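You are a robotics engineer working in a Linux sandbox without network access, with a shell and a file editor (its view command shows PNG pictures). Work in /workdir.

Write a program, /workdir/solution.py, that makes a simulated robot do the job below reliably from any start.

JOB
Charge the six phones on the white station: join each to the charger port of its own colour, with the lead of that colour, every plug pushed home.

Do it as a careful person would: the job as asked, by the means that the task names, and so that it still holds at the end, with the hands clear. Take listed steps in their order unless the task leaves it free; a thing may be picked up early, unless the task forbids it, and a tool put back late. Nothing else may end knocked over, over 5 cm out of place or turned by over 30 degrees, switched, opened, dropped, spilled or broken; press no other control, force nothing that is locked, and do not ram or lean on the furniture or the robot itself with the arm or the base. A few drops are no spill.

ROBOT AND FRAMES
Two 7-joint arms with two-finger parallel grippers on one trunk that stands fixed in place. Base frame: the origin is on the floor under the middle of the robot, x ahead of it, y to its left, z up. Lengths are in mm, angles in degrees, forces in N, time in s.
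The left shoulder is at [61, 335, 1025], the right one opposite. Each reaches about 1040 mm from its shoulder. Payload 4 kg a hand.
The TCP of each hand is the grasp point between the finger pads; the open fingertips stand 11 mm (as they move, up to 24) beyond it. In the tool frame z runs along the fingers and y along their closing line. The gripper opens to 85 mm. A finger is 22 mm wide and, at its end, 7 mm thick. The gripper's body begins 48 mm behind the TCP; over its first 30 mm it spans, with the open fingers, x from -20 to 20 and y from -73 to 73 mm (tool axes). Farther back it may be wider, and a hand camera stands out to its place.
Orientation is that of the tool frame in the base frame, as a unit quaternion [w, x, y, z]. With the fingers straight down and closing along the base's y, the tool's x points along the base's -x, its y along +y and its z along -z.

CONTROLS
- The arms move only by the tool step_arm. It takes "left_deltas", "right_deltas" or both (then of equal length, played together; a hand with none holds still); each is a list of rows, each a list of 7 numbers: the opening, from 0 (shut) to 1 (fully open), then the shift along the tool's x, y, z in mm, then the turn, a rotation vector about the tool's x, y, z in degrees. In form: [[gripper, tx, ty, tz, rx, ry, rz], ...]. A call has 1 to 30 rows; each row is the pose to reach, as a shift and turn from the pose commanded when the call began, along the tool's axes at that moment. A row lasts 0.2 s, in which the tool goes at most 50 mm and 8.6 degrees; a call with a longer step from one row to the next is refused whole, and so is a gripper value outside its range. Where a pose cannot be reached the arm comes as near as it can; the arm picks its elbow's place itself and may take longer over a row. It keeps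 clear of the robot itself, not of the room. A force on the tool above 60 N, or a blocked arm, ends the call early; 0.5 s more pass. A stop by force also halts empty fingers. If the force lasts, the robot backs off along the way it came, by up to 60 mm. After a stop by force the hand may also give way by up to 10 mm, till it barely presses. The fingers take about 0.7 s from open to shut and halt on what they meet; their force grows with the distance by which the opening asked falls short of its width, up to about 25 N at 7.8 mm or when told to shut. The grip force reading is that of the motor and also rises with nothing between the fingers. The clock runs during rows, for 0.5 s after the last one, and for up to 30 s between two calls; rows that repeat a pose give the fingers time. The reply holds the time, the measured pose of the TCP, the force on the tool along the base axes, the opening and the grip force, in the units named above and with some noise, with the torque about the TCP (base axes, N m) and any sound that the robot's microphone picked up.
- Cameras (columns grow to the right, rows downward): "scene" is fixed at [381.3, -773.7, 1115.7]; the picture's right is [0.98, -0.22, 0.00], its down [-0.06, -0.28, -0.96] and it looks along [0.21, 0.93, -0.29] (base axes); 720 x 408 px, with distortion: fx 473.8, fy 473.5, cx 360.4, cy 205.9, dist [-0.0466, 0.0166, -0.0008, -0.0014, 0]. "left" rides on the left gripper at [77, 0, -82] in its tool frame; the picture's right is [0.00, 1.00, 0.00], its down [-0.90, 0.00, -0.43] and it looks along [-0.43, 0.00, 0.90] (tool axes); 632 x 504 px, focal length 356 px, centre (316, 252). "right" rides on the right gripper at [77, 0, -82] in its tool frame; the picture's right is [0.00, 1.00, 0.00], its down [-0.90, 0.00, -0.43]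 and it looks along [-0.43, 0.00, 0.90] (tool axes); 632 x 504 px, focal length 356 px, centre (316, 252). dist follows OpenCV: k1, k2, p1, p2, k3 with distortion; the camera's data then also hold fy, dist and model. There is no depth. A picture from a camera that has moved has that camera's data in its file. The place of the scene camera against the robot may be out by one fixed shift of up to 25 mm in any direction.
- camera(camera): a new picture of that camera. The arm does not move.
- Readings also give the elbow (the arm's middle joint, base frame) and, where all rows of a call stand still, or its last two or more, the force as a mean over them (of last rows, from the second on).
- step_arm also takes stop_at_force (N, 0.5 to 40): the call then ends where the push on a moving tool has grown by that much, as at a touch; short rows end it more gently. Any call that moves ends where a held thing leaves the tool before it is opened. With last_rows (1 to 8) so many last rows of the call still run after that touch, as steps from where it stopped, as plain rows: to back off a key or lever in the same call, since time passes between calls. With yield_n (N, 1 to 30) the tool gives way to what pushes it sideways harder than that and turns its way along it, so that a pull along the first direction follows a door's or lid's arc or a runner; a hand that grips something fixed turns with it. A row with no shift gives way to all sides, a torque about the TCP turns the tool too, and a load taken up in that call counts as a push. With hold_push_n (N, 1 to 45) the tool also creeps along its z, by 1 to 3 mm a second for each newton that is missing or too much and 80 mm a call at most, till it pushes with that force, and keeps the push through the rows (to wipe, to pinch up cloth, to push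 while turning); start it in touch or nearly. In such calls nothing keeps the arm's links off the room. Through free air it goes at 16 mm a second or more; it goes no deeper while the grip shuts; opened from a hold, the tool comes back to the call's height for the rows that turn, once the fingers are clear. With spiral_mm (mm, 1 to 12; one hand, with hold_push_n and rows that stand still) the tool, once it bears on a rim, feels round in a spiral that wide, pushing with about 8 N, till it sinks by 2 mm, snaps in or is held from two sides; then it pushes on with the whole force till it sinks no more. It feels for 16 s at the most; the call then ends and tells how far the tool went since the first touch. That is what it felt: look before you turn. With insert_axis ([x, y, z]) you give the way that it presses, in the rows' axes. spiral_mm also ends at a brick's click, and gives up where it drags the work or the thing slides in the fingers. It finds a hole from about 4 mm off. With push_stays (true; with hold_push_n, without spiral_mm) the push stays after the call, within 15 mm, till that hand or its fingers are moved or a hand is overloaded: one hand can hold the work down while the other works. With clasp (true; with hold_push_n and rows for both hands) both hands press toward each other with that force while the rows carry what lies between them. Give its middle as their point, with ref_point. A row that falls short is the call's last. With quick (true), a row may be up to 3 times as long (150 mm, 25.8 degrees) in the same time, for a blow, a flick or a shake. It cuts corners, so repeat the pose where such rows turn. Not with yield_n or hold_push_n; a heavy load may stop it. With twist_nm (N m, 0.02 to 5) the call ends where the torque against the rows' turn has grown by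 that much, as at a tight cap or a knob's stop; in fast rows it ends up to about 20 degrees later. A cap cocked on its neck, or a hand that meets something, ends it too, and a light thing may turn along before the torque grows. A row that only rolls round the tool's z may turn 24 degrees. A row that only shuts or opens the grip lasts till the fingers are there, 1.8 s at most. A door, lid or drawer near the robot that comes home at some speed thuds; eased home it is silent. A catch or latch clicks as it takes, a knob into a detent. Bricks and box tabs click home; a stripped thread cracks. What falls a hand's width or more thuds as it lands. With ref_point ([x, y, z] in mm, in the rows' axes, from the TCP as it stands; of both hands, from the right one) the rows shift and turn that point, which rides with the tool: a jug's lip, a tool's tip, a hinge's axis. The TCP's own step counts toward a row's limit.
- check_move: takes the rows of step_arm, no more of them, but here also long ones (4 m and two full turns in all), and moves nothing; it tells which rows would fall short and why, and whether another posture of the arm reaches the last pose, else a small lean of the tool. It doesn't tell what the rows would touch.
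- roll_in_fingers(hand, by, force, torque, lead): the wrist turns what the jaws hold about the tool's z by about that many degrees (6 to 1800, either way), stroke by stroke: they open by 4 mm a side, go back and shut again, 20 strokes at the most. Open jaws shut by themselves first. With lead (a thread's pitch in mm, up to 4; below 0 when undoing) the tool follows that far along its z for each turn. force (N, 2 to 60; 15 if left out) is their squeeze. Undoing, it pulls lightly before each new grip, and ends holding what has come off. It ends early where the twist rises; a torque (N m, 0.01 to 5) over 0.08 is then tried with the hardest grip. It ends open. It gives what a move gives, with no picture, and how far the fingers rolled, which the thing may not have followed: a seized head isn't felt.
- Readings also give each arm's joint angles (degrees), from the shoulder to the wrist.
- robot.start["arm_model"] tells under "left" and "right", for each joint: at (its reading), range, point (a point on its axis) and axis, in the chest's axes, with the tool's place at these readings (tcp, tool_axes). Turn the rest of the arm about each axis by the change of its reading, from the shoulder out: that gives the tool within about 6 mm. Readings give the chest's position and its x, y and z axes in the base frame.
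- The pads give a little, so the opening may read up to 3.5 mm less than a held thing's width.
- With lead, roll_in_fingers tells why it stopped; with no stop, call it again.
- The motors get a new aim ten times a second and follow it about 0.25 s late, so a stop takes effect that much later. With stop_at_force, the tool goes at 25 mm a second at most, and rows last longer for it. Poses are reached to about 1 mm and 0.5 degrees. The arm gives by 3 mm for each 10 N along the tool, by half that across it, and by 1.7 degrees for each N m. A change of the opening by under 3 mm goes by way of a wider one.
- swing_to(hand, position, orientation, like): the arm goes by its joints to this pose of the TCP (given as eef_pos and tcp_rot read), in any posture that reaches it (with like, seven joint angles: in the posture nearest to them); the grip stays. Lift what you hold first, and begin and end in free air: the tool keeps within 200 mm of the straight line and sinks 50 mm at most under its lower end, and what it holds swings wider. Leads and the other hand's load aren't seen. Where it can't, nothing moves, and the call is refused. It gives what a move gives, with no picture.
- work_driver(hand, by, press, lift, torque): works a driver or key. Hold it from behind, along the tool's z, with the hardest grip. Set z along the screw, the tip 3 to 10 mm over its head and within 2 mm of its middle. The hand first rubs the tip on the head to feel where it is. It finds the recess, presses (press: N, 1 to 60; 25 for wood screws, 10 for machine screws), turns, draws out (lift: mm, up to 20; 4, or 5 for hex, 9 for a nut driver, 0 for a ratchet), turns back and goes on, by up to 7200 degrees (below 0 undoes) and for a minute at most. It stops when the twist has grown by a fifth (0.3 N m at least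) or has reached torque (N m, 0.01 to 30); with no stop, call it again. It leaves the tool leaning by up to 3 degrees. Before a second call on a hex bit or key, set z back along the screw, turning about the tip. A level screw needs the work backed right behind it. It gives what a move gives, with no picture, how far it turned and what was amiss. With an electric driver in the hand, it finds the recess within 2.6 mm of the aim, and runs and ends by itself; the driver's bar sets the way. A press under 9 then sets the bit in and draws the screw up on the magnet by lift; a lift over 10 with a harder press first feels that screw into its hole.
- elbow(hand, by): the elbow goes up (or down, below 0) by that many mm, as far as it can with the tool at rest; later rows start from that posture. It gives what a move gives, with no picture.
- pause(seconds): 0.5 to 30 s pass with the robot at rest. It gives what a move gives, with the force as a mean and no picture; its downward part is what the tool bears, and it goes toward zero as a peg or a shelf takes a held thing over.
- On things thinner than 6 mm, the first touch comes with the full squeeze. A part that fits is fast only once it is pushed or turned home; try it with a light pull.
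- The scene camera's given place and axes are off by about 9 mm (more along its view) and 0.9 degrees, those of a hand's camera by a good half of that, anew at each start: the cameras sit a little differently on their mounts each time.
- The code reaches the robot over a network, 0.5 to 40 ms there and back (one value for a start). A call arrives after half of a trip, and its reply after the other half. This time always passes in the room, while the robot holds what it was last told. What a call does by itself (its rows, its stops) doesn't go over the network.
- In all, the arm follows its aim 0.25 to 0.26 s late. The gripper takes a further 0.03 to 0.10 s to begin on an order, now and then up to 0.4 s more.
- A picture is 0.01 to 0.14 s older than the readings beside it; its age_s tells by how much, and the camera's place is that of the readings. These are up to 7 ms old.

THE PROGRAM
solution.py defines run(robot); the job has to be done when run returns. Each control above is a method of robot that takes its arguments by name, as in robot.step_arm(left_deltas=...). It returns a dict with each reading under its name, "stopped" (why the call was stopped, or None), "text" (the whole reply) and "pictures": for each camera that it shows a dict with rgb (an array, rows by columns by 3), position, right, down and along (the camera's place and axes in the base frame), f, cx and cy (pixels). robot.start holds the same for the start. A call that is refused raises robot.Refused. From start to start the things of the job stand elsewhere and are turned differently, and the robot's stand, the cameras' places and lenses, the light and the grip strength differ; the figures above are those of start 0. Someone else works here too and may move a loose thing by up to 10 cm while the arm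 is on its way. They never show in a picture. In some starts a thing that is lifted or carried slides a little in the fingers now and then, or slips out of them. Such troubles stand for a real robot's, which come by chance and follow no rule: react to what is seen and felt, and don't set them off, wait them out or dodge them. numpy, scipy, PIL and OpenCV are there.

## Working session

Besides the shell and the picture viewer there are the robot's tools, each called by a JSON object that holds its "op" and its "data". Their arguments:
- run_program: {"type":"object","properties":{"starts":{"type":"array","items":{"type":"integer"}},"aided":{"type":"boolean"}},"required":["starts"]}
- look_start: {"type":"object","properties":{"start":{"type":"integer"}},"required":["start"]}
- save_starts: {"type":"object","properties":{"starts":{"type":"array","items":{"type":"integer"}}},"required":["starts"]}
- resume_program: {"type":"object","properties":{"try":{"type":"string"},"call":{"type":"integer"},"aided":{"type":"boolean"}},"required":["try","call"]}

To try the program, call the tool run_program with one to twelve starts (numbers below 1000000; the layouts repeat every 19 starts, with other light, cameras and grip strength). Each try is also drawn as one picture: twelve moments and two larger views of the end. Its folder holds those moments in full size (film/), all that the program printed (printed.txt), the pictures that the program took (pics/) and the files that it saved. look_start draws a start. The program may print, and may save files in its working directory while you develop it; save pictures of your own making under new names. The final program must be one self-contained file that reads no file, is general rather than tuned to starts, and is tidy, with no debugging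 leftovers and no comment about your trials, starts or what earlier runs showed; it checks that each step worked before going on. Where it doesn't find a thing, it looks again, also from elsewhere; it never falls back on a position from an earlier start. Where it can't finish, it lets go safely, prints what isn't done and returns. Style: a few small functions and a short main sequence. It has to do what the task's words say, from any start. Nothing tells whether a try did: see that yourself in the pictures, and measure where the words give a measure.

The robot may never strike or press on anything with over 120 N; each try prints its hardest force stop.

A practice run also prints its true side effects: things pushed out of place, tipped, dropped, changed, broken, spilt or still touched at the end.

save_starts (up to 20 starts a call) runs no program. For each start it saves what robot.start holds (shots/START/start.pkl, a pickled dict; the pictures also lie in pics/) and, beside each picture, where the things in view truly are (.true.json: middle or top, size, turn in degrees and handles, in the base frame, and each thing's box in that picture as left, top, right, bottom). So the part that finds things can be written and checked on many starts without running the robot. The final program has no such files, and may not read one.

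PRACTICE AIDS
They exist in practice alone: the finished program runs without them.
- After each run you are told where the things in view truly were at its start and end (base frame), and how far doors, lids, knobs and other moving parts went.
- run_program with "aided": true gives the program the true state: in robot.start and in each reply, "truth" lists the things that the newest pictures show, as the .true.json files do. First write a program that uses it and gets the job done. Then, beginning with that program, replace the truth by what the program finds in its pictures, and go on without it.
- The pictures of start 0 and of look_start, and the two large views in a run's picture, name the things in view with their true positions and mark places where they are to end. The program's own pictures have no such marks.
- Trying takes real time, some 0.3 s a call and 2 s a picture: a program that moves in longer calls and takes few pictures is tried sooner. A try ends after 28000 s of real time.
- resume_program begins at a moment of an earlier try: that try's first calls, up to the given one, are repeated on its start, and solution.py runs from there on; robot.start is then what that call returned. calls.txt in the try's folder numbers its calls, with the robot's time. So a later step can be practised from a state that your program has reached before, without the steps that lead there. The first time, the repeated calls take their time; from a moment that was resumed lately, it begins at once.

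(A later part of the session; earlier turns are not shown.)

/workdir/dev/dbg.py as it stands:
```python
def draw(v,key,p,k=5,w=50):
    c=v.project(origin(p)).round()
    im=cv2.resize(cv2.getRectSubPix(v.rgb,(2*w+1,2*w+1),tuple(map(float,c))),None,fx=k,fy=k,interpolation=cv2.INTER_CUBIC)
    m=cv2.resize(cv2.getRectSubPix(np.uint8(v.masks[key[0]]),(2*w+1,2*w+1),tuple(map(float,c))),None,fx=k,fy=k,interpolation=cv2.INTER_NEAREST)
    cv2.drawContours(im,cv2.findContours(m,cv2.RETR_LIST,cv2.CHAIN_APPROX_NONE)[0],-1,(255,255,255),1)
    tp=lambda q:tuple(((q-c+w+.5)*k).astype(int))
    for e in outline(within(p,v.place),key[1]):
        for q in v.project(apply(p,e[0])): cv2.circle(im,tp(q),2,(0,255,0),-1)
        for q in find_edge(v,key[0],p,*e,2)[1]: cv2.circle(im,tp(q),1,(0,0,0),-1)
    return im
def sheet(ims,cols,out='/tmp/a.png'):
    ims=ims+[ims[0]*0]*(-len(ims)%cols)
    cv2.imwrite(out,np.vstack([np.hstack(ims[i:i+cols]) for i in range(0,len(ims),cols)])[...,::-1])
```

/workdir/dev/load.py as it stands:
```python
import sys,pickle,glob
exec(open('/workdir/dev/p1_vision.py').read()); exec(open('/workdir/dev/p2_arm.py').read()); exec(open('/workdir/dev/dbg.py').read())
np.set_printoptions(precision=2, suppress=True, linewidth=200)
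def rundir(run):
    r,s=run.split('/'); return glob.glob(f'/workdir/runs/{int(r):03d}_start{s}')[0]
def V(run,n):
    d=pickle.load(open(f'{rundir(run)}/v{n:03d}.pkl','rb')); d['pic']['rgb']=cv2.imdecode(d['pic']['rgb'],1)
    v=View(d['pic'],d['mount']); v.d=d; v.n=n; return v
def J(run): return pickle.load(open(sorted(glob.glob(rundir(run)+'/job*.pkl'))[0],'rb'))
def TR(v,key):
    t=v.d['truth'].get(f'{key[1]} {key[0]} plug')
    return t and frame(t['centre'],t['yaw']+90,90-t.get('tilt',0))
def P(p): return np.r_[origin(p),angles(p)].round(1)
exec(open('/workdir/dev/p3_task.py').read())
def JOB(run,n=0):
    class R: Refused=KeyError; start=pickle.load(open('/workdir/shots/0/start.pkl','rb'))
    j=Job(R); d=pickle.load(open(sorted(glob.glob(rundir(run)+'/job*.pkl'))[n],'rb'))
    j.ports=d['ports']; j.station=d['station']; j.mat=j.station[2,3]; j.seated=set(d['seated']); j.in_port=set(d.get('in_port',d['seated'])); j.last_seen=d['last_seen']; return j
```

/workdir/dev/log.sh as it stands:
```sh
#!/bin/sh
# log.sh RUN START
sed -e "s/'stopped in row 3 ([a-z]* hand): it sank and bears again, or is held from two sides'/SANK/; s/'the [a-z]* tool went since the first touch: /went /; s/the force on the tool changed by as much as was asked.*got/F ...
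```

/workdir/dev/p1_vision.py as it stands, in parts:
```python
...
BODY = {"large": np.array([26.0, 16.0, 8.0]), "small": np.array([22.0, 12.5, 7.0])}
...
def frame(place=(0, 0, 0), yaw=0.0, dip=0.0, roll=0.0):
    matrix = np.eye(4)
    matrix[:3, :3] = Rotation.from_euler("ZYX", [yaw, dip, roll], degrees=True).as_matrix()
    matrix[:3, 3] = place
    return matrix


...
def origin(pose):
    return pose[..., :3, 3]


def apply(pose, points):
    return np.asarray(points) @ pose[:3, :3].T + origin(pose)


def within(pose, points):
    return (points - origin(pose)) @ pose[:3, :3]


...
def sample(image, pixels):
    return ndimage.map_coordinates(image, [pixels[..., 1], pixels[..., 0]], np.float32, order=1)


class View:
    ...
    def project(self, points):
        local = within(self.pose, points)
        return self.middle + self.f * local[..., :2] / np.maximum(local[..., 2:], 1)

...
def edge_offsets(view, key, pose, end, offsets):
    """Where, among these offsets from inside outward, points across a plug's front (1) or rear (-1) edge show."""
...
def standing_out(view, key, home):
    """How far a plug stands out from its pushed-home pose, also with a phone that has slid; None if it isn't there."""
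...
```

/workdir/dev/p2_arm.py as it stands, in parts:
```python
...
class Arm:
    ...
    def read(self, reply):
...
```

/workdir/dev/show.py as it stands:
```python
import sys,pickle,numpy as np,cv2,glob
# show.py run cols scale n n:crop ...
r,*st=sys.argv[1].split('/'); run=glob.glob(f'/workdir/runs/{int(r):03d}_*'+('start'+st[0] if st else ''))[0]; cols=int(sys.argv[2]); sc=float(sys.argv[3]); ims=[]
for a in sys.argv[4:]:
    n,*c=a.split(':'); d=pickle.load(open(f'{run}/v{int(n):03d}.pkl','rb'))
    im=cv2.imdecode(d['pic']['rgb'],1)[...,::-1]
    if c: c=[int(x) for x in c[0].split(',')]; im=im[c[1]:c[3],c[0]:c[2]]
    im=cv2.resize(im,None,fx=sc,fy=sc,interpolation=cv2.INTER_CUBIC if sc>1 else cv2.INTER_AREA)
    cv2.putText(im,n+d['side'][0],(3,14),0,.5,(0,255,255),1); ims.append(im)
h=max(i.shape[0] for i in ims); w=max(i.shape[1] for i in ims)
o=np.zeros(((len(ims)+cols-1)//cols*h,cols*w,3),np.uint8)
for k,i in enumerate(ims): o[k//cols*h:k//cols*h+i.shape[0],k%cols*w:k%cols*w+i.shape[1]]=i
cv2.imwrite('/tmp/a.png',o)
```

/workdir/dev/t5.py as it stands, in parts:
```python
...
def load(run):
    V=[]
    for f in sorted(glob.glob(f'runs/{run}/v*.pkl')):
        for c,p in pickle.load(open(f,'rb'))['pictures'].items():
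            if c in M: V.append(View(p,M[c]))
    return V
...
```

```bash
cd /workdir; cat > /tmp/new.py <<'E'
def standing_out2(view, key, home):
    top = np.mgrid[-0.4:-0.05:5j, -0.47:0.47:16j, 0.5:0.5:1j].reshape(3, -1).T
    patches = (top + np.outer([1, 0, -1], [0, 1, 0])[:, None]) * BODY[key[1]]

    def cover(pose):
        return sample(view.masks[key[0]], view.project(apply(pose, patches))).mean(1)

    slid = next((slid for slid in range(0, 70, 5) if cover(home @ frame((-slid, 0, 0)))[::2].min() < 0.4), 0)
    pose = max((home @ frame((-slid, aside, 0)) for aside in np.arange(-8, 8.1, 0.5)),
               key=lambda pose: cover(pose) @ [-0.5, 1, -0.5])
    left, middle, right = cover(pose)
    if middle < max(0.25, min(left, right) + 0.15):
        return None, middle, 0
    return slid - np.median(edge_offsets(view, key, pose, -1, np.outer(np.arange(-5, 45, 0.05), [-1, 0, 0]))[:, 0]), middle, within(home,origin(pose))[1]
E
cat > /tmp/ev.py <<'E'
exec(open('/workdir/dev/load.py').read()); exec(open('/tmp/new.py').read())
import multiprocessing as mp
def one(x):
    run,n,key,home,t=x; v=V(run,n)
    tr=within(home,np.array(t['centre'],float)) if t else None
    return run,n,key,tr,standing_out(v,key,home),standing_out2(v,key,home)
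with mp.Pool(2) as p: r=p.map(one,pickle.load(open('/tmp/insp.pkl','rb')),20)
pickle.dump(r,open('/tmp/insp_r.pkl','wb'))
f=lambda g:'None' if g is None else f'{g:.1f}'
cls=collections.Counter()
for run,n,key,tr,a,(b,m,s) in r:
    if tr is None: kind='?'
    elif tr[0]>-2.2 and abs(tr[1])<6 and abs(tr[2])<4: kind='home'
    elif tr[0]>-60 and abs(tr[1])<11 and abs(tr[2])<7: kind='half'
    else: kind='away'
    c=lambda g:'none' if g is None else 'home' if g<1 else 'out'
    cls[kind,c(a),c(b)]+=1
    bad=(kind=='home' and c(b)!='home') or (kind=='away' and b is not None) or (kind=='half' and (b is None or abs(b+tr[0]+1.2)>3)) or (kind=='?' and c(b)!='home')
    if bad: print(run,n,key,kind,None if tr is None else tr.round(1),f(a),f(b),round(float(m),2),round(float(s),1))
for k in sorted(cls): print(k,cls[k])
E
time python3 /tmp/ev.py
```

```text
16/121 38 ('yellow', 'large') home [-2.2 -0.1  0.2] 3.7 3.6 1.0 -0.5
17/129 234 ('blue', 'small') half [-3.3  2.5 -0.5] 12.3 9.0 0.95 2.0
17/129 241 ('blue', 'small') home [ 0.7  1.5 -0.5] 0.3 1.9 0.95 1.0
17/135 121 ('orange', 'small') ? None -1.7 1.7 1.0 -1.5
17/138 104 ('orange', 'small') ? None -1.3 5.9 1.0 -0.5
17/138 110 ('pink', 'large') home [ 1.4 -0.4 -0.1] -0.3 2.3 1.0 -0.5
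18/154 67 ('orange', 'small') ? None -1.0 12.4 1.0 -0.5
19/178 107 ('orange', 'large') ? None 4.5 2.9 1.0 1.0
19/178 129 ('orange', 'large') ? None -0.5 26.3 0.99 4.5
19/178 145 ('orange', 'large') ? None -0.5 24.1 1.0 4.0
19/178 180 ('orange', 'large') ? None 1.7 2.0 1.0 1.0
19/180 103 ('yellow', 'small') half [-2.3 -4.9 -5.5] 6.2 5.3 0.96 -4.5
19/180 104 ('yellow', 'small') half [-2.3 -4.9 -5.5] 6.3 6.5 0.96 -5.0
19/180 105 ('yellow', 'small') half [-2.3 -4.9 -5.5] 6.5 6.3 0.96 -4.5
19/180 106 ('yellow', 'small') away [-1.3 -4.9 -7.5] 6.7 5.5 0.95 -4.0
19/180 107 ('yellow', 'small') away [-1.3 -4.9 -7.5] 6.6 5.3 0.95 -4.0
19/180 108 ('yellow', 'small') away [-1.3 -4.9 -7.5] 6.4 5.8 0.96 -4.5
19/180 109 ('yellow', 'small') away [-1.3 -4.9 -7.5] 6.6 5.1 0.96 -4.0
19/180 110 ('yellow', 'small') away [-1.3 -4.9 -7.5] 6.9 5.2 0.96 -4.0
19/180 111 ('yellow', 'small') away [-1.3 -4.9 -7.5] 6.4 5.6 0.96 -4.5
19/180 112 ('yellow', 'small') away [-1.3 -4.9 -7.5] 6.5 5.6 0.96 -4.5
19/180 113 ('yellow', 'small') away [-1.3 -4.9 -7.5] 6.6 4.7 0.96 -4.0
19/180 114 ('yellow', 'small') away [-1.3 -4.9 -7.5] 6.6 6.0 0.95 -4.5
19/180 115 ('yellow', 'small') away [-1.3 -4.9 -7.5] 6.6 4.9 0.95 -4.0
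23/190 223 ('orange', 'large') ? None None None 0.0 0.0
23/191 118 ('yellow', 'small') home [-2.2 -1.8 -0.3] 17.4 1.0 1.0 -2.0
23/191 119 ('yellow', 'small') home [-2.2 -1.8 -0.3] 19.9 22.6 1.0 -6.5
23/191 120 ('yellow', 'small') home [-2.2 -1.8 -0.3] 16.2 15.3 1.0 -0.5
23/191 125 ('yellow', 'small') home [-2.2 -1.8 -0.3] 18.3 1.4 1.0 -2.0
23/191 126 ('yellow', 'small') home [-2.2 -1.8 -0.3] 15.6 22.5 1.0 -6.5
23/191 127 ('yellow', 'small') home [-2.2 -1.8 -0.3] 16.5 16.5 1.0 0.0
23/191 129 ('yellow', 'small') home [-0.2  2.2  0.7] 17.9 8.6 1.0 -2.5
23/191 130 ('yellow', 'small') home [-0.2  2.2  0.7] -1.0 3.6 1.0 3.5
23/191 144 ('yellow', 'small') home [-0.2  2.2 -0.3] 11.5 8.1 1.0 -1.0
23/191 149 ('yellow', 'small') home [-0.2  2.2 -0.3] 8.3 7.3 1.0 -0.5
23/191 154 ('yellow', 'small') home [0.8 2.2 0.7] 16.4 16.0 1.0 -0.5
23/191 159 ('red', 'small') home [ 1.  -0.7 -0.3] 14.9 14.9 1.0 0.0
23/192 80 ('yellow', 'large') home [0.8 0.2 0.9] -0.4 12.2 1.0 3.5
23/192 97 ('yellow', 'large') home [ 0.8  0.2 -0.1] -0.5 16.7 1.0 -1.0
23/192 170 ('yellow', 'large') home [-0.2  0.2  0.9] -0.6 15.9 1.0 -1.5
23/193 274 ('red', 'small') half [-9.6  1.1 -0.7] 8.9 12.8 0.99 2.0
23/193 281 ('red', 'small') half [-2.7 -5.9  2.3] 20.9 21.3 1.0 -4.5
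23/194 161 ('red', 'small') half [-44.6  -1.4  -0.4] 46.0 47.8 0.78 -1.0
23/194 162 ('red', 'small') half [-44.6  -1.4  -0.4] 55.9 57.4 0.94 -1.0
23/194 164 ('red', 'small') half [-44.6  -1.4  -0.4] 46.6 46.9 0.79 -0.5
23/194 165 ('red', 'small') half [-44.6  -1.4  -0.4] 55.9 57.0 0.86 -1.0
23/194 167 ('red', 'small') half [-44.6  -2.4  -0.4] 45.6 46.9 0.86 -1.0
23/194 168 ('red', 'small') half [-44.6  -2.4  -0.4] 45.4 47.5 0.93 -1.5
23/194 171 ('red', 'small') half [-48.6  -5.4  -0.4] 45.4 56.1 0.88 -5.0
23/194 174 ('red', 'small') half [-48.6  -5.4  -0.4] 45.1 51.6 0.84 -4.5
23/194 175 ('red', 'small') half [-48.6  -5.4  -0.4] 45.3 57.7 0.86 -3.5
23/194 176 ('red', 'small') half [-49.6  -5.4  -0.4] 46.8 59.7 0.83 -4.5
23/194 177 ('red', 'small') half [-49.6  -5.4  -0.4] 46.2 57.8 0.92 -5.0
23/194 179 ('red', 'small') half [-50.6  -5.4  -0.4] 46.9 60.1 0.97 -4.5
23/194 180 ('red', 'small') half [-50.6  -5.4  -0.4] 40.9 65.0 0.88 -4.5
23/194 182 ('red', 'small') away [-53.6   1.6 -13.4] 53.3 62.3 0.72 2.5
23/194 183 ('red', 'small') away [-53.6   1.6 -13.4] 66.7 64.0 0.76 -0.5
23/194 184 ('red', 'small') away [-53.6   1.6 -13.4] 48.2 73.1 0.95 5.0
23/194 185 ('red', 'small') away [-53.6  -0.4 -13.4] 73.8 73.8 0.87 -0.0
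23/194 186 ('red', 'small') away [-53.6  -0.4 -13.4] 48.7 61.9 0.78 -2.5
23/194 187 ('red', 'small') away [-53.6  -0.4 -13.4] 53.6 67.8 0.93 3.5
23/195 179 ('yellow', 'large') home [0.5 0.1 0.7] -0.4 3.0 1.0 -2.5
23/195 195 ('yellow', 'large') home [ 0.5 -0.9  0.7] 11.8 10.6 1.0 2.0
23/195 198 ('yellow', 'large') home [ 0.5 -0.9  0.7] 12.1 14.8 1.0 1.5
23/195 206 ('yellow', 'large') home [ 0.5 -0.9  0.7] 12.0 11.1 0.99 2.0
23/195 259 ('yellow', 'large') home [ 0.5 -0.9 -0.3] 6.1 6.2 1.0 -1.0
23/195 261 ('yellow', 'large') home [ 0.5 -0.9 -0.3] 6.2 6.2 1.0 0.0
23/195 263 ('yellow', 'large') home [ 0.5 -0.9 -0.3] 6.4 6.0 1.0 -1.0
23/195 265 ('yellow', 'large') home [ 0.5 -0.9 -0.3] 9.5 6.5 1.0 -0.5
23/197 185 ('yellow', 'large') away [-181.9  -38.2 -122.2] None 13.9 0.51 -8.0
23/197 190 ('yellow', 'large') away [-181.9  -38.2 -122.2] None 8.5 0.46 -8.0
24/198 72 ('yellow', 'small') half [-6.4  4.8 -0.4] 7.1 26.0 1.0 -4.0
24/199 72 ('red', 'small') home [-1.4 -0.9 -0.7] 41.2 41.2 0.99 0.0
24/199 132 ('red', 'small') home [-1.4 -0.9 -0.7] 41.6 41.6 0.99 0.5
24/199 172 ('red', 'large') home [ 0.8  1.  -0.3] 13.2 14.7 0.6 1.5
24/200 60 ('yellow', 'small') away [-3.7  7.4 -7.7] 7.5 4.6 0.98 4.5
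24/200 61 ('yellow', 'small') away [-3.7  7.4 -7.7] 7.6 28.8 1.0 3.0
24/200 62 ('yellow', 'small') away [-3.7  7.4 -7.7] 9.5 6.3 0.97 7.5
24/200 63 ('yellow', 'small') away [-4.7  2.4 -9.7] 8.3 23.7 0.98 1.0
24/200 64 ('yellow', 'small') away [-4.7  2.4 -9.7] 7.6 7.1 1.0 -1.0
24/200 65 ('yellow', 'small') away [-4.7  2.4 -9.7] 13.6 10.5 0.97 3.5
24/200 66 ('yellow', 'small') away [-3.7  4.4 -7.7] 11.5 6.1 0.98 3.5
24/200 67 ('yellow', 'small') away [-3.7  4.4 -7.7] 24.3 24.3 1.0 0.5
24/200 68 ('yellow', 'small') away [-3.7  4.4 -7.7] 11.9 13.9 0.96 5.0
24/200 73 ('yellow', 'small') away [ -3.7   6.4 -10.7] 8.3 9.6 0.97 4.0
24/200 74 ('yellow', 'small') away [ -3.7   6.4 -10.7] 40.9 40.8 1.0 1.5
24/200 75 ('yellow', 'small') away [ -3.7   6.4 -10.7] 10.3 7.0 0.94 6.0
24/200 93 ('yellow', 'large') home [0.3 0.5 0.9] -0.9 24.6 1.0 -2.5
24/200 141 ('yellow', 'large') home [0.3 0.5 0.9] -0.9 12.6 1.0 2.0
24/201 127 ('yellow', 'large') away [-186.3    1.9 -126.4] None 1.2 0.5 -8.0
24/201 149 ('yellow', 'large') away [-186.3    1.9 -126.4] None 1.4 0.5 -8.0
24/201 167 ('yellow', 'large') away [-192.3   29.9  -95.4] None 6.2 0.39 4.5
24/201 175 ('yellow', 'large') away [-192.3   29.9  -95.4] 2.3 2.0 0.44 -0.5
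24/201 185 ('red', 'small') away [-61.2 -42.3 -41.9] None 22.5 0.29 -8.0
24/201 271 ('yellow', 'small') half [-10.4   3.5  -1.9] 14.1 19.7 1.0 3.5
24/201 275 ('yellow', 'small') half [-10.4   3.5  -1.9] 13.7 19.8 1.0 3.5
24/202 66 ('red', 'large') away [-4.4  1.5 -7.9] 6.8 9.5 1.0 1.0
24/202 67 ('red', 'large') away [-4.7  1.2 -8. ] 9.6 7.1 0.99 -2.5
24/202 68 ('red', 'large') away [-4.4  1.5 -7.9] 6.4 6.9 0.98 3.5
24/202 69 ('red', 'large') away [-5.7  0.2 -8. ] 10.4 7.1 1.0 -0.5
24/202 70 ('red', 'large') away [-5.4  0.5 -7.9] 10.0 15.4 0.99 -2.5
24/202 71 ('red', 'large') away [-5.7  0.2 -8. ] 6.8 8.5 0.99 2.0
24/202 72 ('red', 'large') away [-3.7  3.2 -8. ] 13.7 11.4 1.0 1.0
24/202 73 ('red', 'large') away [-3.7  3.2 -8. ] 6.0 6.0 0.93 0.0
24/202 74 ('red', 'large') away [-3.7  3.2 -8. ] 14.0 5.4 1.0 4.0
24/202 176 ('red', 'large') home [0.6 0.5 0.1] 11.5 2.6 1.0 1.0
24/202 179 ('yellow', 'small') home [-1.3  4.3 -0.5] 4.9 14.0 0.99 5.0
24/202 180 ('yellow', 'small') home [-1.3  4.3 -0.5] 4.5 4.5 0.99 1.5
24/202 182 ('yellow', 'large') home [-0.3 -0.5  0.2] 3.1 2.8 1.0 -0.5
24/202 183 ('yellow', 'large') home [-0.3 -0.5  0.2] 1.7 1.4 1.0 -2.0
24/202 185 ('yellow', 'large') home [-0.3 -0.5  0.2] 2.8 2.4 1.0 -0.5
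24/202 186 ('yellow', 'large') home [-0.3 -0.5  0.2] 2.1 1.6 1.0 -1.0
24/202 189 ('yellow', 'small') away [-10.3   6.3 -15.5] 20.3 19.7 0.31 1.0
24/202 190 ('yellow', 'small') away [-10.3   6.3 -15.5] None 18.3 0.28 8.0
24/202 192 ('yellow', 'small') away [-10.3   6.3 -15.5] 20.6 19.4 0.32 1.0
24/202 193 ('yellow', 'small') away [-10.3   6.3 -15.5] None 18.7 0.3 8.0
24/202 234 ('red', 'large') home [1.6 0.5 0.1] 0.1 4.9 1.0 -2.0
24/202 280 ('red', 'large') home [ 1.3  0.2 -0. ] 3.4 3.2 1.0 0.5
24/202 281 ('red', 'large') home [1.6 0.5 0.1] 3.7 3.8 1.0 -1.0
24/202 283 ('red', 'large') home [ 1.6 -0.5  0.1] 2.5 2.5 1.0 0.0
24/203 105 ('red', 'large') home [0.2 0.6 0.8] -1.2 43.5 1.0 -3.5
24/205 64 ('yellow', 'small') half [-6.   4.1  0. ] 9.2 11.6 0.99 4.0
24/205 65 ('yellow', 'small') half [-6.   4.1  0. ] 8.4 12.3 1.0 3.0
24/206 23 ('red', 'small') away [-4.5 -1.8 -7.9] 42.6 6.2 0.94 -1.5
24/206 24 ('red', 'small') away [-4.5 -1.8 -7.9] 28.4 7.7 0.97 -3.5
24/206 25 ('red', 'small') away [-4.5 -1.8 -7.9] 7.7 16.0 0.97 0.5
24/206 26 ('red', 'small') away [-4.5 -1.8 -7.9] 41.9 6.1 0.94 -1.0
24/206 27 ('red', 'small') away [-4.5 -1.8 -7.9] 28.4 7.6 0.97 -3.5
24/206 28 ('red', 'small') away [-4.5 -1.8 -7.9] 6.2 11.7 0.98 0.5
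24/206 100 ('yellow', 'large') home [-0.6  1.2 -0.3] 6.7 1.1 1.0 1.5
24/206 104 ('yellow', 'large') home [-0.6  1.2 -0.3] 12.6 1.1 1.0 1.5
24/207 74 ('red', 'small') half [-5.8 -3.7 -6.6] 11.3 10.4 0.94 -2.0
24/207 75 ('red', 'small') half [-5.8 -3.7 -6.6] 26.5 12.1 0.96 -4.5
24/207 76 ('red', 'small') half [-5.8 -3.7 -6.6] 42.2 42.2 0.99 -0.5
24/207 77 ('red', 'small') half [-5.8 -3.7 -6.6] 11.1 11.5 0.94 -2.5
24/207 78 ('red', 'small') half [-5.8 -3.7 -6.6] 25.8 12.1 0.97 -5.0
24/207 79 ('red', 'small') half [-5.8 -3.7 -6.6] 42.2 42.2 0.98 -0.5
25/218 88 ('blue', 'small') home [-0.6  2.3 -0.8] 18.8 10.9 0.97 1.5
25/218 100 ('red', 'small') home [-1.2  1.7  0.4] 35.8 25.1 1.0 1.5
25/218 111 ('blue', 'small') half [-1.5 -9.7  3.2] None -2.8 0.88 -8.0
25/218 112 ('blue', 'small') half [-1.5 -9.7  3.2] None -2.9 0.87 -8.0
25/218 113 ('blue', 'small') half [-1.5 -9.7  3.2] None -3.5 0.87 -8.0
25/218 190 ('blue', 'large') home [ 0.7 -0.6 -0.4] -0.8 3.1 0.67 -3.5
25/218 234 ('blue', 'large') home [ 0.7 -0.6 -0.4] -1.2 8.5 0.65 -3.5
25/218 272 ('blue', 'large') home [ 0.7 -0.6 -0.4] -1.2 7.1 0.65 -3.5
25/218 328 ('pink', 'large') home [ 0.6 -0.7 -1.3] None None 0.0 0.0
25/218 329 ('pink', 'large') home [ 0.6 -0.7 -1.3] None None 0.0 0.0
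25/218 330 ('pink', 'large') home [ 0.6 -0.7 -1.3] None None 0.0 0.0
25/220 123 ('red', 'large') home [-1.5 -4.2 -0.3] 9.0 2.4 0.98 -4.0
25/220 125 ('red', 'large') home [-1.5 -4.2 -0.3] 38.4 6.4 1.0 -3.5
25/220 131 ('red', 'large') home [-1.5 -4.2 -0.3] 19.1 11.1 0.97 -3.5
25/220 132 ('red', 'large') home [-1.5 -4.2 -0.3] 9.7 1.1 0.98 -5.5
25/220 133 ('red', 'large') home [-1.5 -4.2 -0.3] 38.5 6.1 1.0 -3.0
25/220 157 ('red', 'large') home [ 1.6 -0.2 -1.3] -1.0 1.0 0.75 1.5
25/220 175 ('red', 'large') home [-0.4 -1.2  0.7] 21.1 21.1 1.0 0.0
25/220 202 ('red', 'large') home [-0.4 -1.2  1.7] 28.5 21.4 1.0 -1.0
25/220 220 ('red', 'large') home [-1.4 -0.2  1.7] 15.0 16.2 1.0 0.5
25/220 291 ('purple', 'large') home [-1.6 -0.  -0.4] 1.2 1.2 1.0 0.0
25/220 301 ('yellow', 'small') half [-4.4  1.7 -5.7] 36.2 32.7 0.98 0.5
25/220 302 ('yellow', 'small') half [-4.4  1.7 -5.7] 5.7 31.2 1.0 -2.0
25/220 306 ('yellow', 'small') half [-4.4  1.7 -5.7] 37.1 33.1 0.99 1.0
25/220 307 ('yellow', 'small') half [-4.4  1.7 -5.7] 7.6 31.8 1.0 -2.0
25/220 308 ('yellow', 'small') half [-4.4  1.7 -5.7] 15.5 6.5 0.99 4.0
25/220 309 ('yellow', 'small') half [-5.4  1.7 -6.7] 32.5 8.8 0.99 1.5
25/220 310 ('yellow', 'small') half [-5.4  1.7 -6.7] 8.3 8.5 1.0 -1.0
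25/220 311 ('yellow', 'small') half [-5.4  1.7 -6.7] 20.6 7.8 0.99 4.5
25/220 312 ('yellow', 'small') half [-5.4  1.7 -6.7] 36.1 8.6 0.99 1.5
25/220 313 ('yellow', 'small') half [-5.4  1.7 -6.7] 7.9 8.0 1.0 -1.0
25/220 314 ('yellow', 'small') half [-5.4  1.7 -6.7] 19.1 7.8 0.99 4.5
25/220 322 ('yellow', 'large') home [ 1.7 -0.1 -0.3] -0.9 35.1 1.0 -2.5
25/220 342 ('red', 'large') home [ 1.6 -0.2 -0.3] -1.6 8.4 1.0 1.5
('?', 'home', 'home') 142
('?', 'home', 'out') 5
('?', 'none', 'none') 1
('?', 'out', 'home') 5
('?', 'out', 'out') 2
('away', 'none', 'none') 189
('away', 'none', 'out') 8
('away', 'out', 'out') 46
('half', 'home', 'home') 1
('half', 'none', 'home') 3
('half', 'out', 'home') 6
('half', 'out', 'out') 84
('home', 'home', 'home') 839
('home', 'home', 'out') 17
('home', 'none', 'none') 3
('home', 'out', 'home') 29
('home', 'out', 'out') 45
real	0m31.051s
user	0m53.117s
sys	0m6.929s
```

```bash
cd /workdir; cat dev/p2_arm.py | sed -n 1,143p; for d in runs/01[5-9]_* runs/02*_*; do n=$(grep -c "heard: .*pop" $d/log.txt 2>/dev/null); [ "$n" -gt 0 ] && printf "%s:%s " ${d#runs/} $n; done
```

```text
# ---------------------------------------------------------------- the arms

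# A hand's frame lies at the TCP, with x away from its camera and z up the fingers.
TOOL = frame(dip=180)
CAMERA = frame((-77, 0, 82), dip=64.5)
FINGERTIP, FINGER_WIDTH, FULL_OPENING = 23.7, 22.0, 85.0
# Heights above a finger's end, and its thickness there.
FINGER_PROFILE = [0, 20, 38, 47, 55, 70], [7, 9, 14, 28, 35, 43]
SPARE_REACH = 18.0
POSTURE = [-35, 30, -70, 90, -150, -88, -40]


class Arm:
    def __init__(self, robot, side):
        self.robot, self.side = robot, side
        self.outward = 1 if side == "left" else -1
        model = robot.start["arm_model"][side]
        shoulder, elbow, wrist = np.array(model["point"])[[1, 3, 5]]
        self.shoulder = shoulder + robot.start["chest position"]
        self.span = distance(shoulder, elbow) + distance(elbow, wrist) - SPARE_REACH
        self.wrist = np.linalg.norm(wrist - model["tcp"]) * UP
        self.rest = frame((480, 520 * self.outward, 1020))
        self.mount = np.eye(4)
        self.opening = 24.0
        self.read(robot.start)

    def read(self, reply):
        w, x, y, z = reply[self.side + "_tcp_rot"]
        tool = frame(reply[self.side + "_eef_pos"])
        tool[:3, :3] = Rotation.from_quat([x, y, z, w]).as_matrix()
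        self.pose = tool @ TOOL
        self.width = reply[self.side + "_width"]
        self.joints = np.array(reply[self.side + "_joint angles"])
        return reply

    @property
    def empty(self):
        return self.width < 1.5

    @property
    def nimble(self):
        """Whether the arm is in the posture in which the hand can turn far to both sides."""
        return self.joints[1] > 0 > self.joints[5] and abs(self.joints[0]) < 130

    def take_posture(self):
        for pose in (frame((430, 300 * self.outward, 1080)), frame((480, 360 * self.outward, 1120)), self.rest):
            x, y, z, w = Rotation.from_matrix((pose @ TOOL)[:3, :3]).as_quat().tolist()
            with contextlib.suppress(self.robot.Refused):
                self.read(self.robot.swing_to(hand=self.side, position=origin(pose).tolist(),
                                              orientation=[w, x, y, z], like=POSTURE))
                if self.nimble:
                    break
        self.go(self.rest)

    def coordinates(self, pose):
        """Place and angles, with the yaw counted within the wrist's range."""
        yaw, dip, roll = angles(pose)
        middle = -35 * self.outward
        return np.r_[origin(pose), (yaw - middle + 180) % 360 + middle - 180, dip, roll]

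    def path(self, goals, step, turn):
        poses, here = [], self.coordinates(self.pose)
        for goal in map(self.coordinates, goals):
            count = max(np.linalg.norm(goal[:3] - here[:3]) / step, np.linalg.norm(goal[3:] - here[3:]) / turn)
            poses += [frame(c[:3], *c[3:]) for c in np.linspace(here, goal, int(count) + 2)[1:]]
            here = goal
        return poses

    def rows(self, poses):
        changes = [between(self.pose @ TOOL, pose @ TOOL) for pose in poses]
        rows = [np.r_[self.opening / FULL_OPENING, origin(change),
                      Rotation.from_matrix(change[:3, :3]).as_rotvec(degrees=True)].tolist() for change in changes]
        return {self.side + "_deltas": rows}

    def step(self, poses, **options):
        return self.read(self.robot.step_arm(**self.rows(poses), **options))

    def is_at(self, pose):
        off = between(self.pose, pose)
        return np.linalg.norm(origin(off)) < 9 and np.linalg.norm(angles(off)) < 2.4

    def go(self, *goals, step=30.0, **options):
        """Moves through the goals; tells whether it got to the last."""
        poses = self.path(goals, step, 6) + [goals[-1]]
        calls = [poses[first:first + 30] for first in range(0, len(poses), 30)]
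        return all(not self.step(rows, **options)["stopped"] and self.is_at(rows[-1]) for rows in calls)

    def grip(self, opening):
        self.opening = opening
        self.step([self.pose] * 3)

    def pinch(self, hand):
        """Feels its way along the fingers to that pose and shuts them; the width of what they hold, 0 if blocked."""
        if self.go(hand @ frame(16 * UP), step=5, stop_at_force=5):
            self.go(hand, step=4, stop_at_force=5)
        if within(hand, origin(self.pose))[2] > 4:
            return 0
        self.grip(0)
        return self.width

    def in_fingers(self, plug):
        """The pose in the hand of a plug that was gripped there; the fingers centre and straighten it."""
        held = between(self.pose, plug)
        _, dip, roll = angles(held)
        return frame(origin(held) * [1, 0, 1], 0, dip, (roll + 90) % 180 - 90)

    def spans(self, *poses):
        return all(distance(apply(pose, self.wrist), self.shoulder) < self.span for pose in poses)

    def drawn_in(self, pose):
        """The pose, moved toward the shoulder at its height as far as the arm's span asks."""
        out = apply(pose, self.wrist) - self.shoulder
        excess = np.hypot(*out[:2]) - np.sqrt(self.span ** 2 - out[2] ** 2)
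        return frame(-max(excess, 0) * unit(out * [1, 1, 0])) @ pose

    def reaches(self, *goals):
        if not self.spans(*goals):
            return False
        poses = self.path(goals, 60, 7)
        poses = [poses[k] for k in np.unique(np.linspace(0, len(poses) - 1, 30).round().astype(int))]
        return "fall short" not in self.robot.check_move(**self.rows(poses))["text"]

    def look(self):
        return View(self.robot.camera(camera=self.side)["pictures"][self.side], self.mount)


def facing(target, far, yaw=0.0, lean=0.0, roll=0.0):
    """The hand's pose in which its camera looks at the target from that far."""
    camera = frame(target, yaw, -lean, roll) @ frame(dip=angles(CAMERA)[1]) @ frame((-far, 0, 0))
    return camera @ np.linalg.inv(CAMERA)


def raised(pose, by):
    return frame(by * UP) @ pose


def fingers(opening, length=69):
    """Points that fill the last part of both fingers, in the hand's frame."""
    x, outward, height, side = np.mgrid[-0.5:0.5:7j, 0:1:5j, 0:length + 1:3, -1:1:2j].reshape(4, -1)
    y = side * (opening / 2 + outward * np.interp(height, *FINGER_PROFILE))
    return np.column_stack([x * FINGER_WIDTH, y, height - FINGERTIP])
017_start129:1 017_start137:1 023_start191:1 023_start192:1 023_start197:1 024_start200:1 024_start201:2 024_start202:3 024_start203:1 025_start218:1 025_start220:3 
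```

```bash
cd /workdir; cat > /tmp/new.py <<'E'
def standing_out2(view, key, home):
    top = np.mgrid[-0.45:-0.05:5j, -0.35:0.35:5j, 0.5:0.5:1j].reshape(3, -1).T
    patches = (top + np.outer([1.1, 0, -1.1], [0, 1, 0])[:, None]) * BODY[key[1]]
    for slid in range(0, 70, 5):
        pose = home @ frame((-slid, 0, 0))
        left, middle, right = sample(view.masks[key[0]], view.project(apply(pose, patches))).mean(1)
        if min(left, right) < 0.4:
            break
    if middle < max(0.3, min(left, right) + 0.15):
        return None, middle, 0
    outward = np.outer(np.arange(-5, 45, 0.05), [-1, 0, 0])
    asides=(0, 1.5, -1.5, 3, -3, 4.5, -4.5, 6, -6)
    edges = [-edge_offsets(view, key, pose @ frame((0, aside, 0)), -1, outward)[:, 0] for aside in asides]
    cost=lambda edge: np.minimum(np.abs(edge - np.median(edge)), 3).mean() + 0.05 * np.median(edge)
    i=np.argmin([cost(e) for e in edges])
    return slid + np.median(edges[i]), cost(edges[i]), asides[i]
E
sed -i 's/    if bad: print/    bad=(bad and kind!="away" and not (kind=="half" and c(b)=="out")) or (kind in ("half","away") and c(b)=="home")\n    if bad: print/' /tmp/ev.py; time python3 /tmp/ev.py
```

```text
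16/121 38 ('yellow', 'large') home [-2.2 -0.1  0.2] 3.7 3.7 0.41 0.0
17/129 241 ('blue', 'small') home [ 0.7  1.5 -0.5] 0.3 8.5 0.75 -4.5
17/135 103 ('blue', 'small') half [-2.4  0.4 -0.9] 0.9 -4.2 -0.05 -4.5
19/178 107 ('orange', 'large') ? None 4.5 1.9 1.63 -6.0
19/178 180 ('orange', 'large') ? None 1.7 4.5 1.99 -1.5
23/190 223 ('orange', 'large') ? None None None 0.0 0.0
23/191 119 ('yellow', 'small') home [-2.2 -1.8 -0.3] 19.9 1.1 0.36 -3.0
23/191 120 ('yellow', 'small') home [-2.2 -1.8 -0.3] 16.2 7.4 1.46 3.0
23/191 125 ('yellow', 'small') home [-2.2 -1.8 -0.3] 18.3 1.5 0.47 -3.0
23/191 126 ('yellow', 'small') home [-2.2 -1.8 -0.3] 15.6 1.5 0.24 -3.0
23/191 127 ('yellow', 'small') home [-2.2 -1.8 -0.3] 16.5 7.5 1.55 3.0
23/191 146 ('yellow', 'large') home [1.9 0.3 0.2] 0.9 13.4 1.88 4.5
23/193 279 ('red', 'small') half [-2.7 -5.9  2.3] 8.8 -0.8 0.11 -6.0
23/193 280 ('red', 'small') half [-2.7 -5.9  2.3] 44.0 -1.0 0.0 -4.5
23/193 281 ('red', 'small') half [-2.7 -5.9  2.3] 20.9 -0.5 0.84 -6.0
23/193 282 ('red', 'small') half [-2.7 -5.9  2.3] 8.7 -1.0 0.12 -6.0
23/193 283 ('red', 'small') half [-2.7 -5.9  2.3] 43.7 -0.9 0.05 -4.5
23/193 284 ('red', 'small') half [-2.7 -5.9  2.3] 21.3 -0.2 0.55 -6.0
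23/195 259 ('yellow', 'large') home [ 0.5 -0.9 -0.3] 6.1 6.0 2.09 -1.5
23/195 261 ('yellow', 'large') home [ 0.5 -0.9 -0.3] 6.2 6.6 2.07 -1.5
23/195 263 ('yellow', 'large') home [ 0.5 -0.9 -0.3] 6.4 6.3 2.11 -1.5
23/195 265 ('yellow', 'large') home [ 0.5 -0.9 -0.3] 9.5 6.6 2.07 -1.5
24/202 176 ('red', 'large') home [0.6 0.5 0.1] 11.5 13.8 1.18 6.0
24/202 180 ('yellow', 'small') home [-1.3  4.3 -0.5] 4.5 8.2 1.19 -6.0
24/202 182 ('yellow', 'large') home [-0.3 -0.5  0.2] 3.1 15.4 2.14 6.0
24/202 183 ('yellow', 'large') home [-0.3 -0.5  0.2] 1.7 1.5 1.74 -1.5
24/202 185 ('yellow', 'large') home [-0.3 -0.5  0.2] 2.8 15.8 1.59 6.0
24/202 186 ('yellow', 'large') home [-0.3 -0.5  0.2] 2.1 1.9 1.89 -1.5
24/202 283 ('red', 'large') home [ 1.6 -0.5  0.1] 2.5 11.7 1.54 -3.0
25/218 111 ('blue', 'small') half [-1.5 -9.7  3.2] None None 0.2 0.0
25/218 112 ('blue', 'small') half [-1.5 -9.7  3.2] None None 0.17 0.0
25/218 113 ('blue', 'small') half [-1.5 -9.7  3.2] None None 0.2 0.0
25/218 328 ('pink', 'large') home [ 0.6 -0.7 -1.3] None None 0.0 0.0
25/218 329 ('pink', 'large') home [ 0.6 -0.7 -1.3] None None 0.0 0.0
25/218 330 ('pink', 'large') home [ 0.6 -0.7 -1.3] None None 0.0 0.0
25/220 123 ('red', 'large') home [-1.5 -4.2 -0.3] 9.0 2.3 1.22 -6.0
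25/220 125 ('red', 'large') home [-1.5 -4.2 -0.3] 38.4 2.5 1.36 3.0
25/220 131 ('red', 'large') home [-1.5 -4.2 -0.3] 19.1 2.9 1.34 -6.0
25/220 132 ('red', 'large') home [-1.5 -4.2 -0.3] 9.7 1.1 0.8 -6.0
25/220 133 ('red', 'large') home [-1.5 -4.2 -0.3] 38.5 2.2 1.36 -6.0
25/220 291 ('purple', 'large') home [-1.6 -0.  -0.4] 1.2 1.2 0.2 0.0
('?', 'home', 'home') 147
('?', 'none', 'none') 1
('?', 'out', 'home') 5
('?', 'out', 'out') 2
('away', 'none', 'none') 197
('away', 'out', 'out') 46
('half', 'home', 'home') 1
('half', 'none', 'none') 3
('half', 'out', 'home') 6
('half', 'out', 'out') 84
('home', 'home', 'home') 854
('home', 'home', 'out') 2
('home', 'none', 'none') 3
('home', 'out', 'home') 51
('home', 'out', 'out') 23
real	0m39.120s
user	1m9.492s
sys	0m6.847s
```

```bash
cd /workdir; cat > /tmp/t.py <<'E'
exec(open('/workdir/dev/load.py').read())
r=pickle.load(open('/tmp/insp_r.pkl','rb'))
a=np.array([(x[4],x[5][0]) for x in r if x[4] is not None and x[4]<1 and x[5][0] is not None])
print(np.percentile(a,[0,1,10,50,90,99],axis=0).T, (np.abs(a[:,0]-a[:,1])>1).sum(), len(a))
print([(x[0],x[1],round(x[4],1),round(x[5][0],1),x[5][2]) for x in r if x[4] is not None and x[5][0] is not None and x[4]<1 and x[4]-x[5][0]>1.2])
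E
python3 /tmp/t.py; python3 dev/show.py 17/135 1 3 103:216,152,416,352; sh dev/log.sh 18 155 | grep -n -B6 -A3 "None" | cut -c1-130 | head -30;  sh dev/log.sh 24 204 | grep -n -B6 -A3 "inspect.*None" | cut -c1-130 | head -30
```

```text
[[-3.73 -2.73 -1.85 -1.2  -0.43  0.64]
 [-4.3  -3.44 -1.9  -1.2  -0.48  0.62]] 12 1004
[('17/129', 239, np.float64(-0.9), np.float64(-3.9), -3), ('17/135', 103, np.float64(0.9), np.float64(-4.2), -4.5), ('17/139', 177, np.float64(-0.9), np.float64(-4.1), -4.5), ('18/152', 71, np.float64(-1.1), np.float64(-4.0), -3), ('19/178', 181, np.float64(-1.1), np.float64(-4.3), 3), ('19/178', 193, np.float64(-1.2), np.float64(-4.3), 4.5), ('25/218', 150, np.float64(-1.1), np.float64(-3.6), 6), ('25/222', 117, np.float64(-1.0), np.float64(-3.5), -3)]
89- # 371 force right -19.2 -4.5 5.3 702.3 -138.8 846.5
90- pushed False -2.3
91- # 373 force right -4.8 0.5 0.2 706 -145.8 892.3
92-TheS pink plug: it didnt snap home.
93- # 374 force right -4.2 0.6 -0.4 705.9 -145.9 892.0
94-375 v=66 plug_in pinkS
95: inspect pinkS None
96- m 70 71 pinkS 0.57 662.7 -147. 787.9 -88.5 -3.7 -36.5 667 -144 780 0 30
97- route 0
98- m 72 73 74 pinkS 0.84 666.7 -145.2 781.9 -57.5 32.3 -72.8 667 -144 780 0 30
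6- route 2
7- grip left 20.5 0 True -6 -0. -7. 1. short -0.5 0.8 1.7 12.2
8- hold -1.2 2 -0.4 0.03
9-The DROP redS aim
10-TheS red plug: dropped.
11-86 v=22 plug_in redS
12: inspect redS None
13- port was 672.35 240.35 823.24 is 672.31 240.44 823.56
14- m 30 31 redS 0.75 553.3 120.2 778.8 -89.5 -0.8 -1. 645 234 806 13 -20
15- m 30 31 redL 0.91 557.3 116.8 771.1 -88.8 1.4 2.7 557 117 772 -89 0
```

View /tmp/a.png

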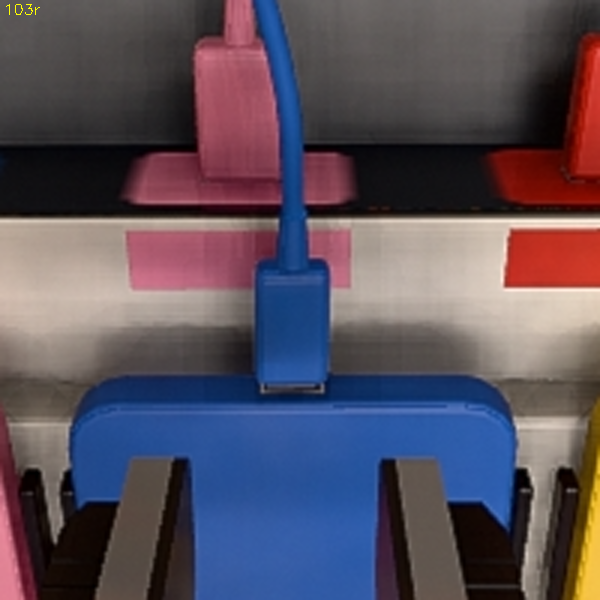

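```bash
cd /workdir; sh dev/log.sh 17 135 | grep -n -A12 "plug_in blueS" | cut -c1-130 | head -60; sh dev/log.sh 17 135 | grep "inspect" | tr '\n' ' '; cat > /tmp/t.py <<'E'
exec(open('/workdir/dev/load.py').read())
last=None
for f in sorted(glob.glob(rundir('17/135')+'/v*.pkl')):
    t=pickle.load(open(f,'rb'))['truth'].get('small blue plug')
    if t and t['centre']!=last: print(f[-8:],t['centre'],t['yaw'],end='; '); last=t['centre']
r=pickle.load(open('/tmp/insp_r.pkl','rb'))
print()
for kind in BODY:
    a=np.array([x[3][0] for x in r if x[3] is not None and x[2][1]==kind and x[0].split('/')[0] in('17','18','25') and x[3][0]>-5]); print(kind,np.percentile(a,[0,1,3,10,50,90,100]))
    a=np.array([x[5][0] for x in r if x[5][0] is not None and x[2][1]==kind and x[0].split('/')[0] in('17','18','25') and x[5][0]<5]); print(kind,np.percentile(a,[0,10,50,90,97,99,100]))
print([(x[0],x[1],x[2],round(x[5][0],1),x[3] is not None and round(x[3][0],1)) for x in r if x[5][0] is not None and x[0].split('/')[0] in('17','18','25') and 0.1<x[5][0]<5])
E
python3 /tmp/t.py | sed 's/np.float64//g'
```

```text
153:615 v=94 plug_in blueS
154- route 16
155- m 95 96 97 blueS 0.87 603.8 191.6 771.9 91.1 -0.9 4.4 603 191 771 90 0
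156- route 16
157- grip left 20.5 0 True 0 2. -25. -5. short 0.2 1.2 0.2 12.3
158- hold 0.9 -4 1.4
159- # 643 992.1 left hand out of reach approached as far as the arm can: row 3 row 3: joint 7 at its end 1 is at the shoulder; sh
160- # 644 992.8 left hand out of reach approached as far as the arm can: row 1 row 1: joint 7 at its end 1 is at the shoulder; sh
161- # 644 force left -6 2.1 -1 638.7 -48.5 847.1
162- pushed False 1.6
163-TheS blue plug: it didnt snap home.
164- # 648 998.6 left hand out of reach approached as far as the arm can: row 2 row 2: joint 7 at its end 1 is at the shoulder; sh
165- # 649 999.4 left hand out of reach approached as far as the arm can: row 1 row 1: joint 7 at its end 1 is at the shoulder; sh
--
173:689 v=102 plug_in blueS
174- inspect blueS 0.9
175- route 1
176- grip right 20.5 0 True -7 -0. -7. 0. short -0.1 1.3 -0.3 12.5
177- # 698 1056.3 went 2.8 0.3 1.1 heard: snap SANK
178-700 v=103 plug_in pinkS
179- route 2
180- m 104 105 106 pinkS 0.9 549.4 156.9 772.4 77.1 0.1 -5.3 549 156 772 -103 0
181- route 2
182- grip right 20.5 0 True -4 -1. -7. 5. short 0.5 0. 0.3 12.3
183- hold -0.2 9 0.0
184- # 724 1104.2 went 6.3 1.1 0.9 heard: snap SANK
185- inspect orangeS 12.5
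 inspect blueS 0.9  inspect orangeS 12.5  inspect purpleL -0.7  inspect purpleS -1.4  inspect orangeL -0.4  inspect pinkS -0.8  inspect blueL -1.2  inspect pinkL -0.2  inspect blueS -1.3  inspect redL -0.5  inspect yellowS -0.5  inspect yellowL -0.2  inspect redS -1.4  inspect orangeS -1.2  inspect orangeS -1.7  inspect purpleL -1.1  inspect purpleS -1.4  inspect orangeL -0.8  inspect pinkS -0.8  inspect blueL -1.4  inspect pinkL -1.2  inspect blueS -1.0  inspect redL -0.3  inspect yellowS -1.1  inspect yellowL 0.2  inspect redS -1.1 v001.pkl [603.0, 191.0, 771.0] 0.0; v098.pkl [612.0, -49.0, 823.0] -90.0; v099.pkl [649.0, -49.0, 823.0] -90.0; v104.pkl [651.0, -48.0, 824.0] -90.0; v107.pkl [651.0, -48.0, 823.0] -90.0; 
large [-4.35 -1.57 -1.45  0.02  0.72  1.55  2.25]
large [-3.65 -1.6  -0.95 -0.25  0.86  2.26  2.92]
small [-4.38 -4.38 -3.3  -1.1  -0.14  0.65  1.4 ]
small [-4.18 -2.   -1.44 -0.93 -0.78 -0.54  2.05]
[('17/129', 220, ('blue', 'small'), (2.0), (-3.3)), ('17/129', 223, ('yellow', 'large'), (0.7), (0.4)), ('17/129', 244, ('yellow', 'large'), (0.7), (0.4)), ('17/135', 131, ('yellow', 'large'), (0.3), (0.2)), ('25/220', 116, ('purple', 'large'), (0.9), (-1.6)), ('25/220', 123, ('red', 'large'), (2.3), (-1.5)), ('25/220', 124, ('red', 'large'), (1.0), (-1.5)), ('25/220', 125, ('red', 'large'), (2.5), (-1.5)), ('25/220', 131, ('red', 'large'), (2.9), (-1.5)), ('25/220', 132, ('red', 'large'), (1.1), (-1.5)), ('25/220', 133, ('red', 'large'), (2.2), (-1.5)), ('25/220', 220, ('red', 'large'), (0.6), (-1.4)), ('25/220', 248, ('red', 'large'), (1.7), (-3.4)), ('25/220', 291, ('purple', 'large'), (1.2), (-1.6)), ('25/220', 292, ('purple', 'large'), (0.7), (-1.6)), ('25/220', 293, ('purple', 'large'), (0.8), (-1.6)), ('25/220', 358, ('purple', 'large'), (0.7), (-1.6))]
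```

```bash
cd /workdir; grep -n "pop" runs/025_start220/log.txt | cut -c1-200; cat > /tmp/t.py <<'E'
exec(open('/workdir/dev/load.py').read())
for name in ['large purple plug','small red plug','large red plug']:
  last=None
  for f in sorted(glob.glob(rundir('25/220')+'/v*.pkl'))[:140]:
    t=pickle.load(open(f,'rb'))['truth'].get(name)
    if t and t['centre']!=last: print(f[-7:-4],[int(c) for c in t['centre']],int(t['yaw']),t.get('tilt'),end='; '); last=t['centre']
  print()
E
python3 /tmp/t.py;  python3 dev/show.py 25/220 3 2.2 116:216,152,416,352 118:216,152,416,352 123:216,152,416,352; grep -n "^ *#* *(*24[0-2]\b" runs/025_start220/log.txt | cut -c1-250; sed -n 238,244p runs/025_start220/calls.txt | cut -c1-200
```

```text
54:   # 221 462.3 step_arm ['heard: pop']
339:   # 1265 2268.3 step_arm ['heard: pop', 'stopped in row 6 (left hand): the held thing left the tool']
383:   # 1404 2476.3 step_arm ['left hand out of reach, approached as far as the arm can: row 3 (row 3: joint 4 at its end (1 is at the shoulder); short by 0.0 mm and 0.0 degrees)', 'the left tool wen
001 [625, -269, 772] 0 90; 047 [645, -299, 787] -90 89; 048 [687, -300, 789] -90 87; 059 [687, -300, 788] -91 88; 062 [686, -300, 786] -90 95; 071 [685, -301, 790] -88 85; 078 [685, -300, 789] -90 87; 089 [685, -300, 788] -90 89; 
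001 [665, -59, 771] 0 90; 022 [659, -3, 777] 23 74; 025 [672, 90, 821] -90 89; 026 [711, 90, 824] -90 87; 036 [711, 90, 823] -89 90; 037 [711, 91, 823] -91 90; 043 [711, 90, 823] -91 90; 044 [643, -21, 781] 128 57; 047 [643, -22, 781] 129 58; 052 [643, -22, 780] 128 59; 085 [636, -25, 777] -160 68; 086 [636, -25, 776] -160 69; 097 [636, -24, 776] -161 72; 102 [637, -23, 776] -164 74; 105 [636, -23, 776] -164 74; 106 [637, -23, 776] -165 75; 109 [637, -23, 775] -165 74; 134 [641, -19, 775] -171 73; 
001 [625, -56, 772] 0 90; 022 [624, -53, 772] 15 90; 025 [626, -35, 775] 90 78; 026 [623, -33, 775] 100 76; 029 [646, -28, 787] -90 90; 030 [687, -28, 789] -89 87; 043 [687, -28, 788] -90 88; 044 [685, -33, 790] -75 84; 047 [685, -32, 790] -76 86; 048 [685, -32, 789] -76 86; 086 [685, -32, 788] -77 89; 134 [688, -28, 787] -90 92; 
61:   # 240 500.1 step_arm ['the right tool went since the first touch: [8.1, -0.1, 1.1]', 'heard: snap', 'stopped in row 3 (right hand): it sank and bears again, or is held from two sides']
238 495.1 s step_arm
239 496.2 s step_arm
240 500.1 s step_arm
241 501.5 s step_arm
242 503.6 s step_arm
243 503.6 s check_move
244 505.6 s step_arm
```

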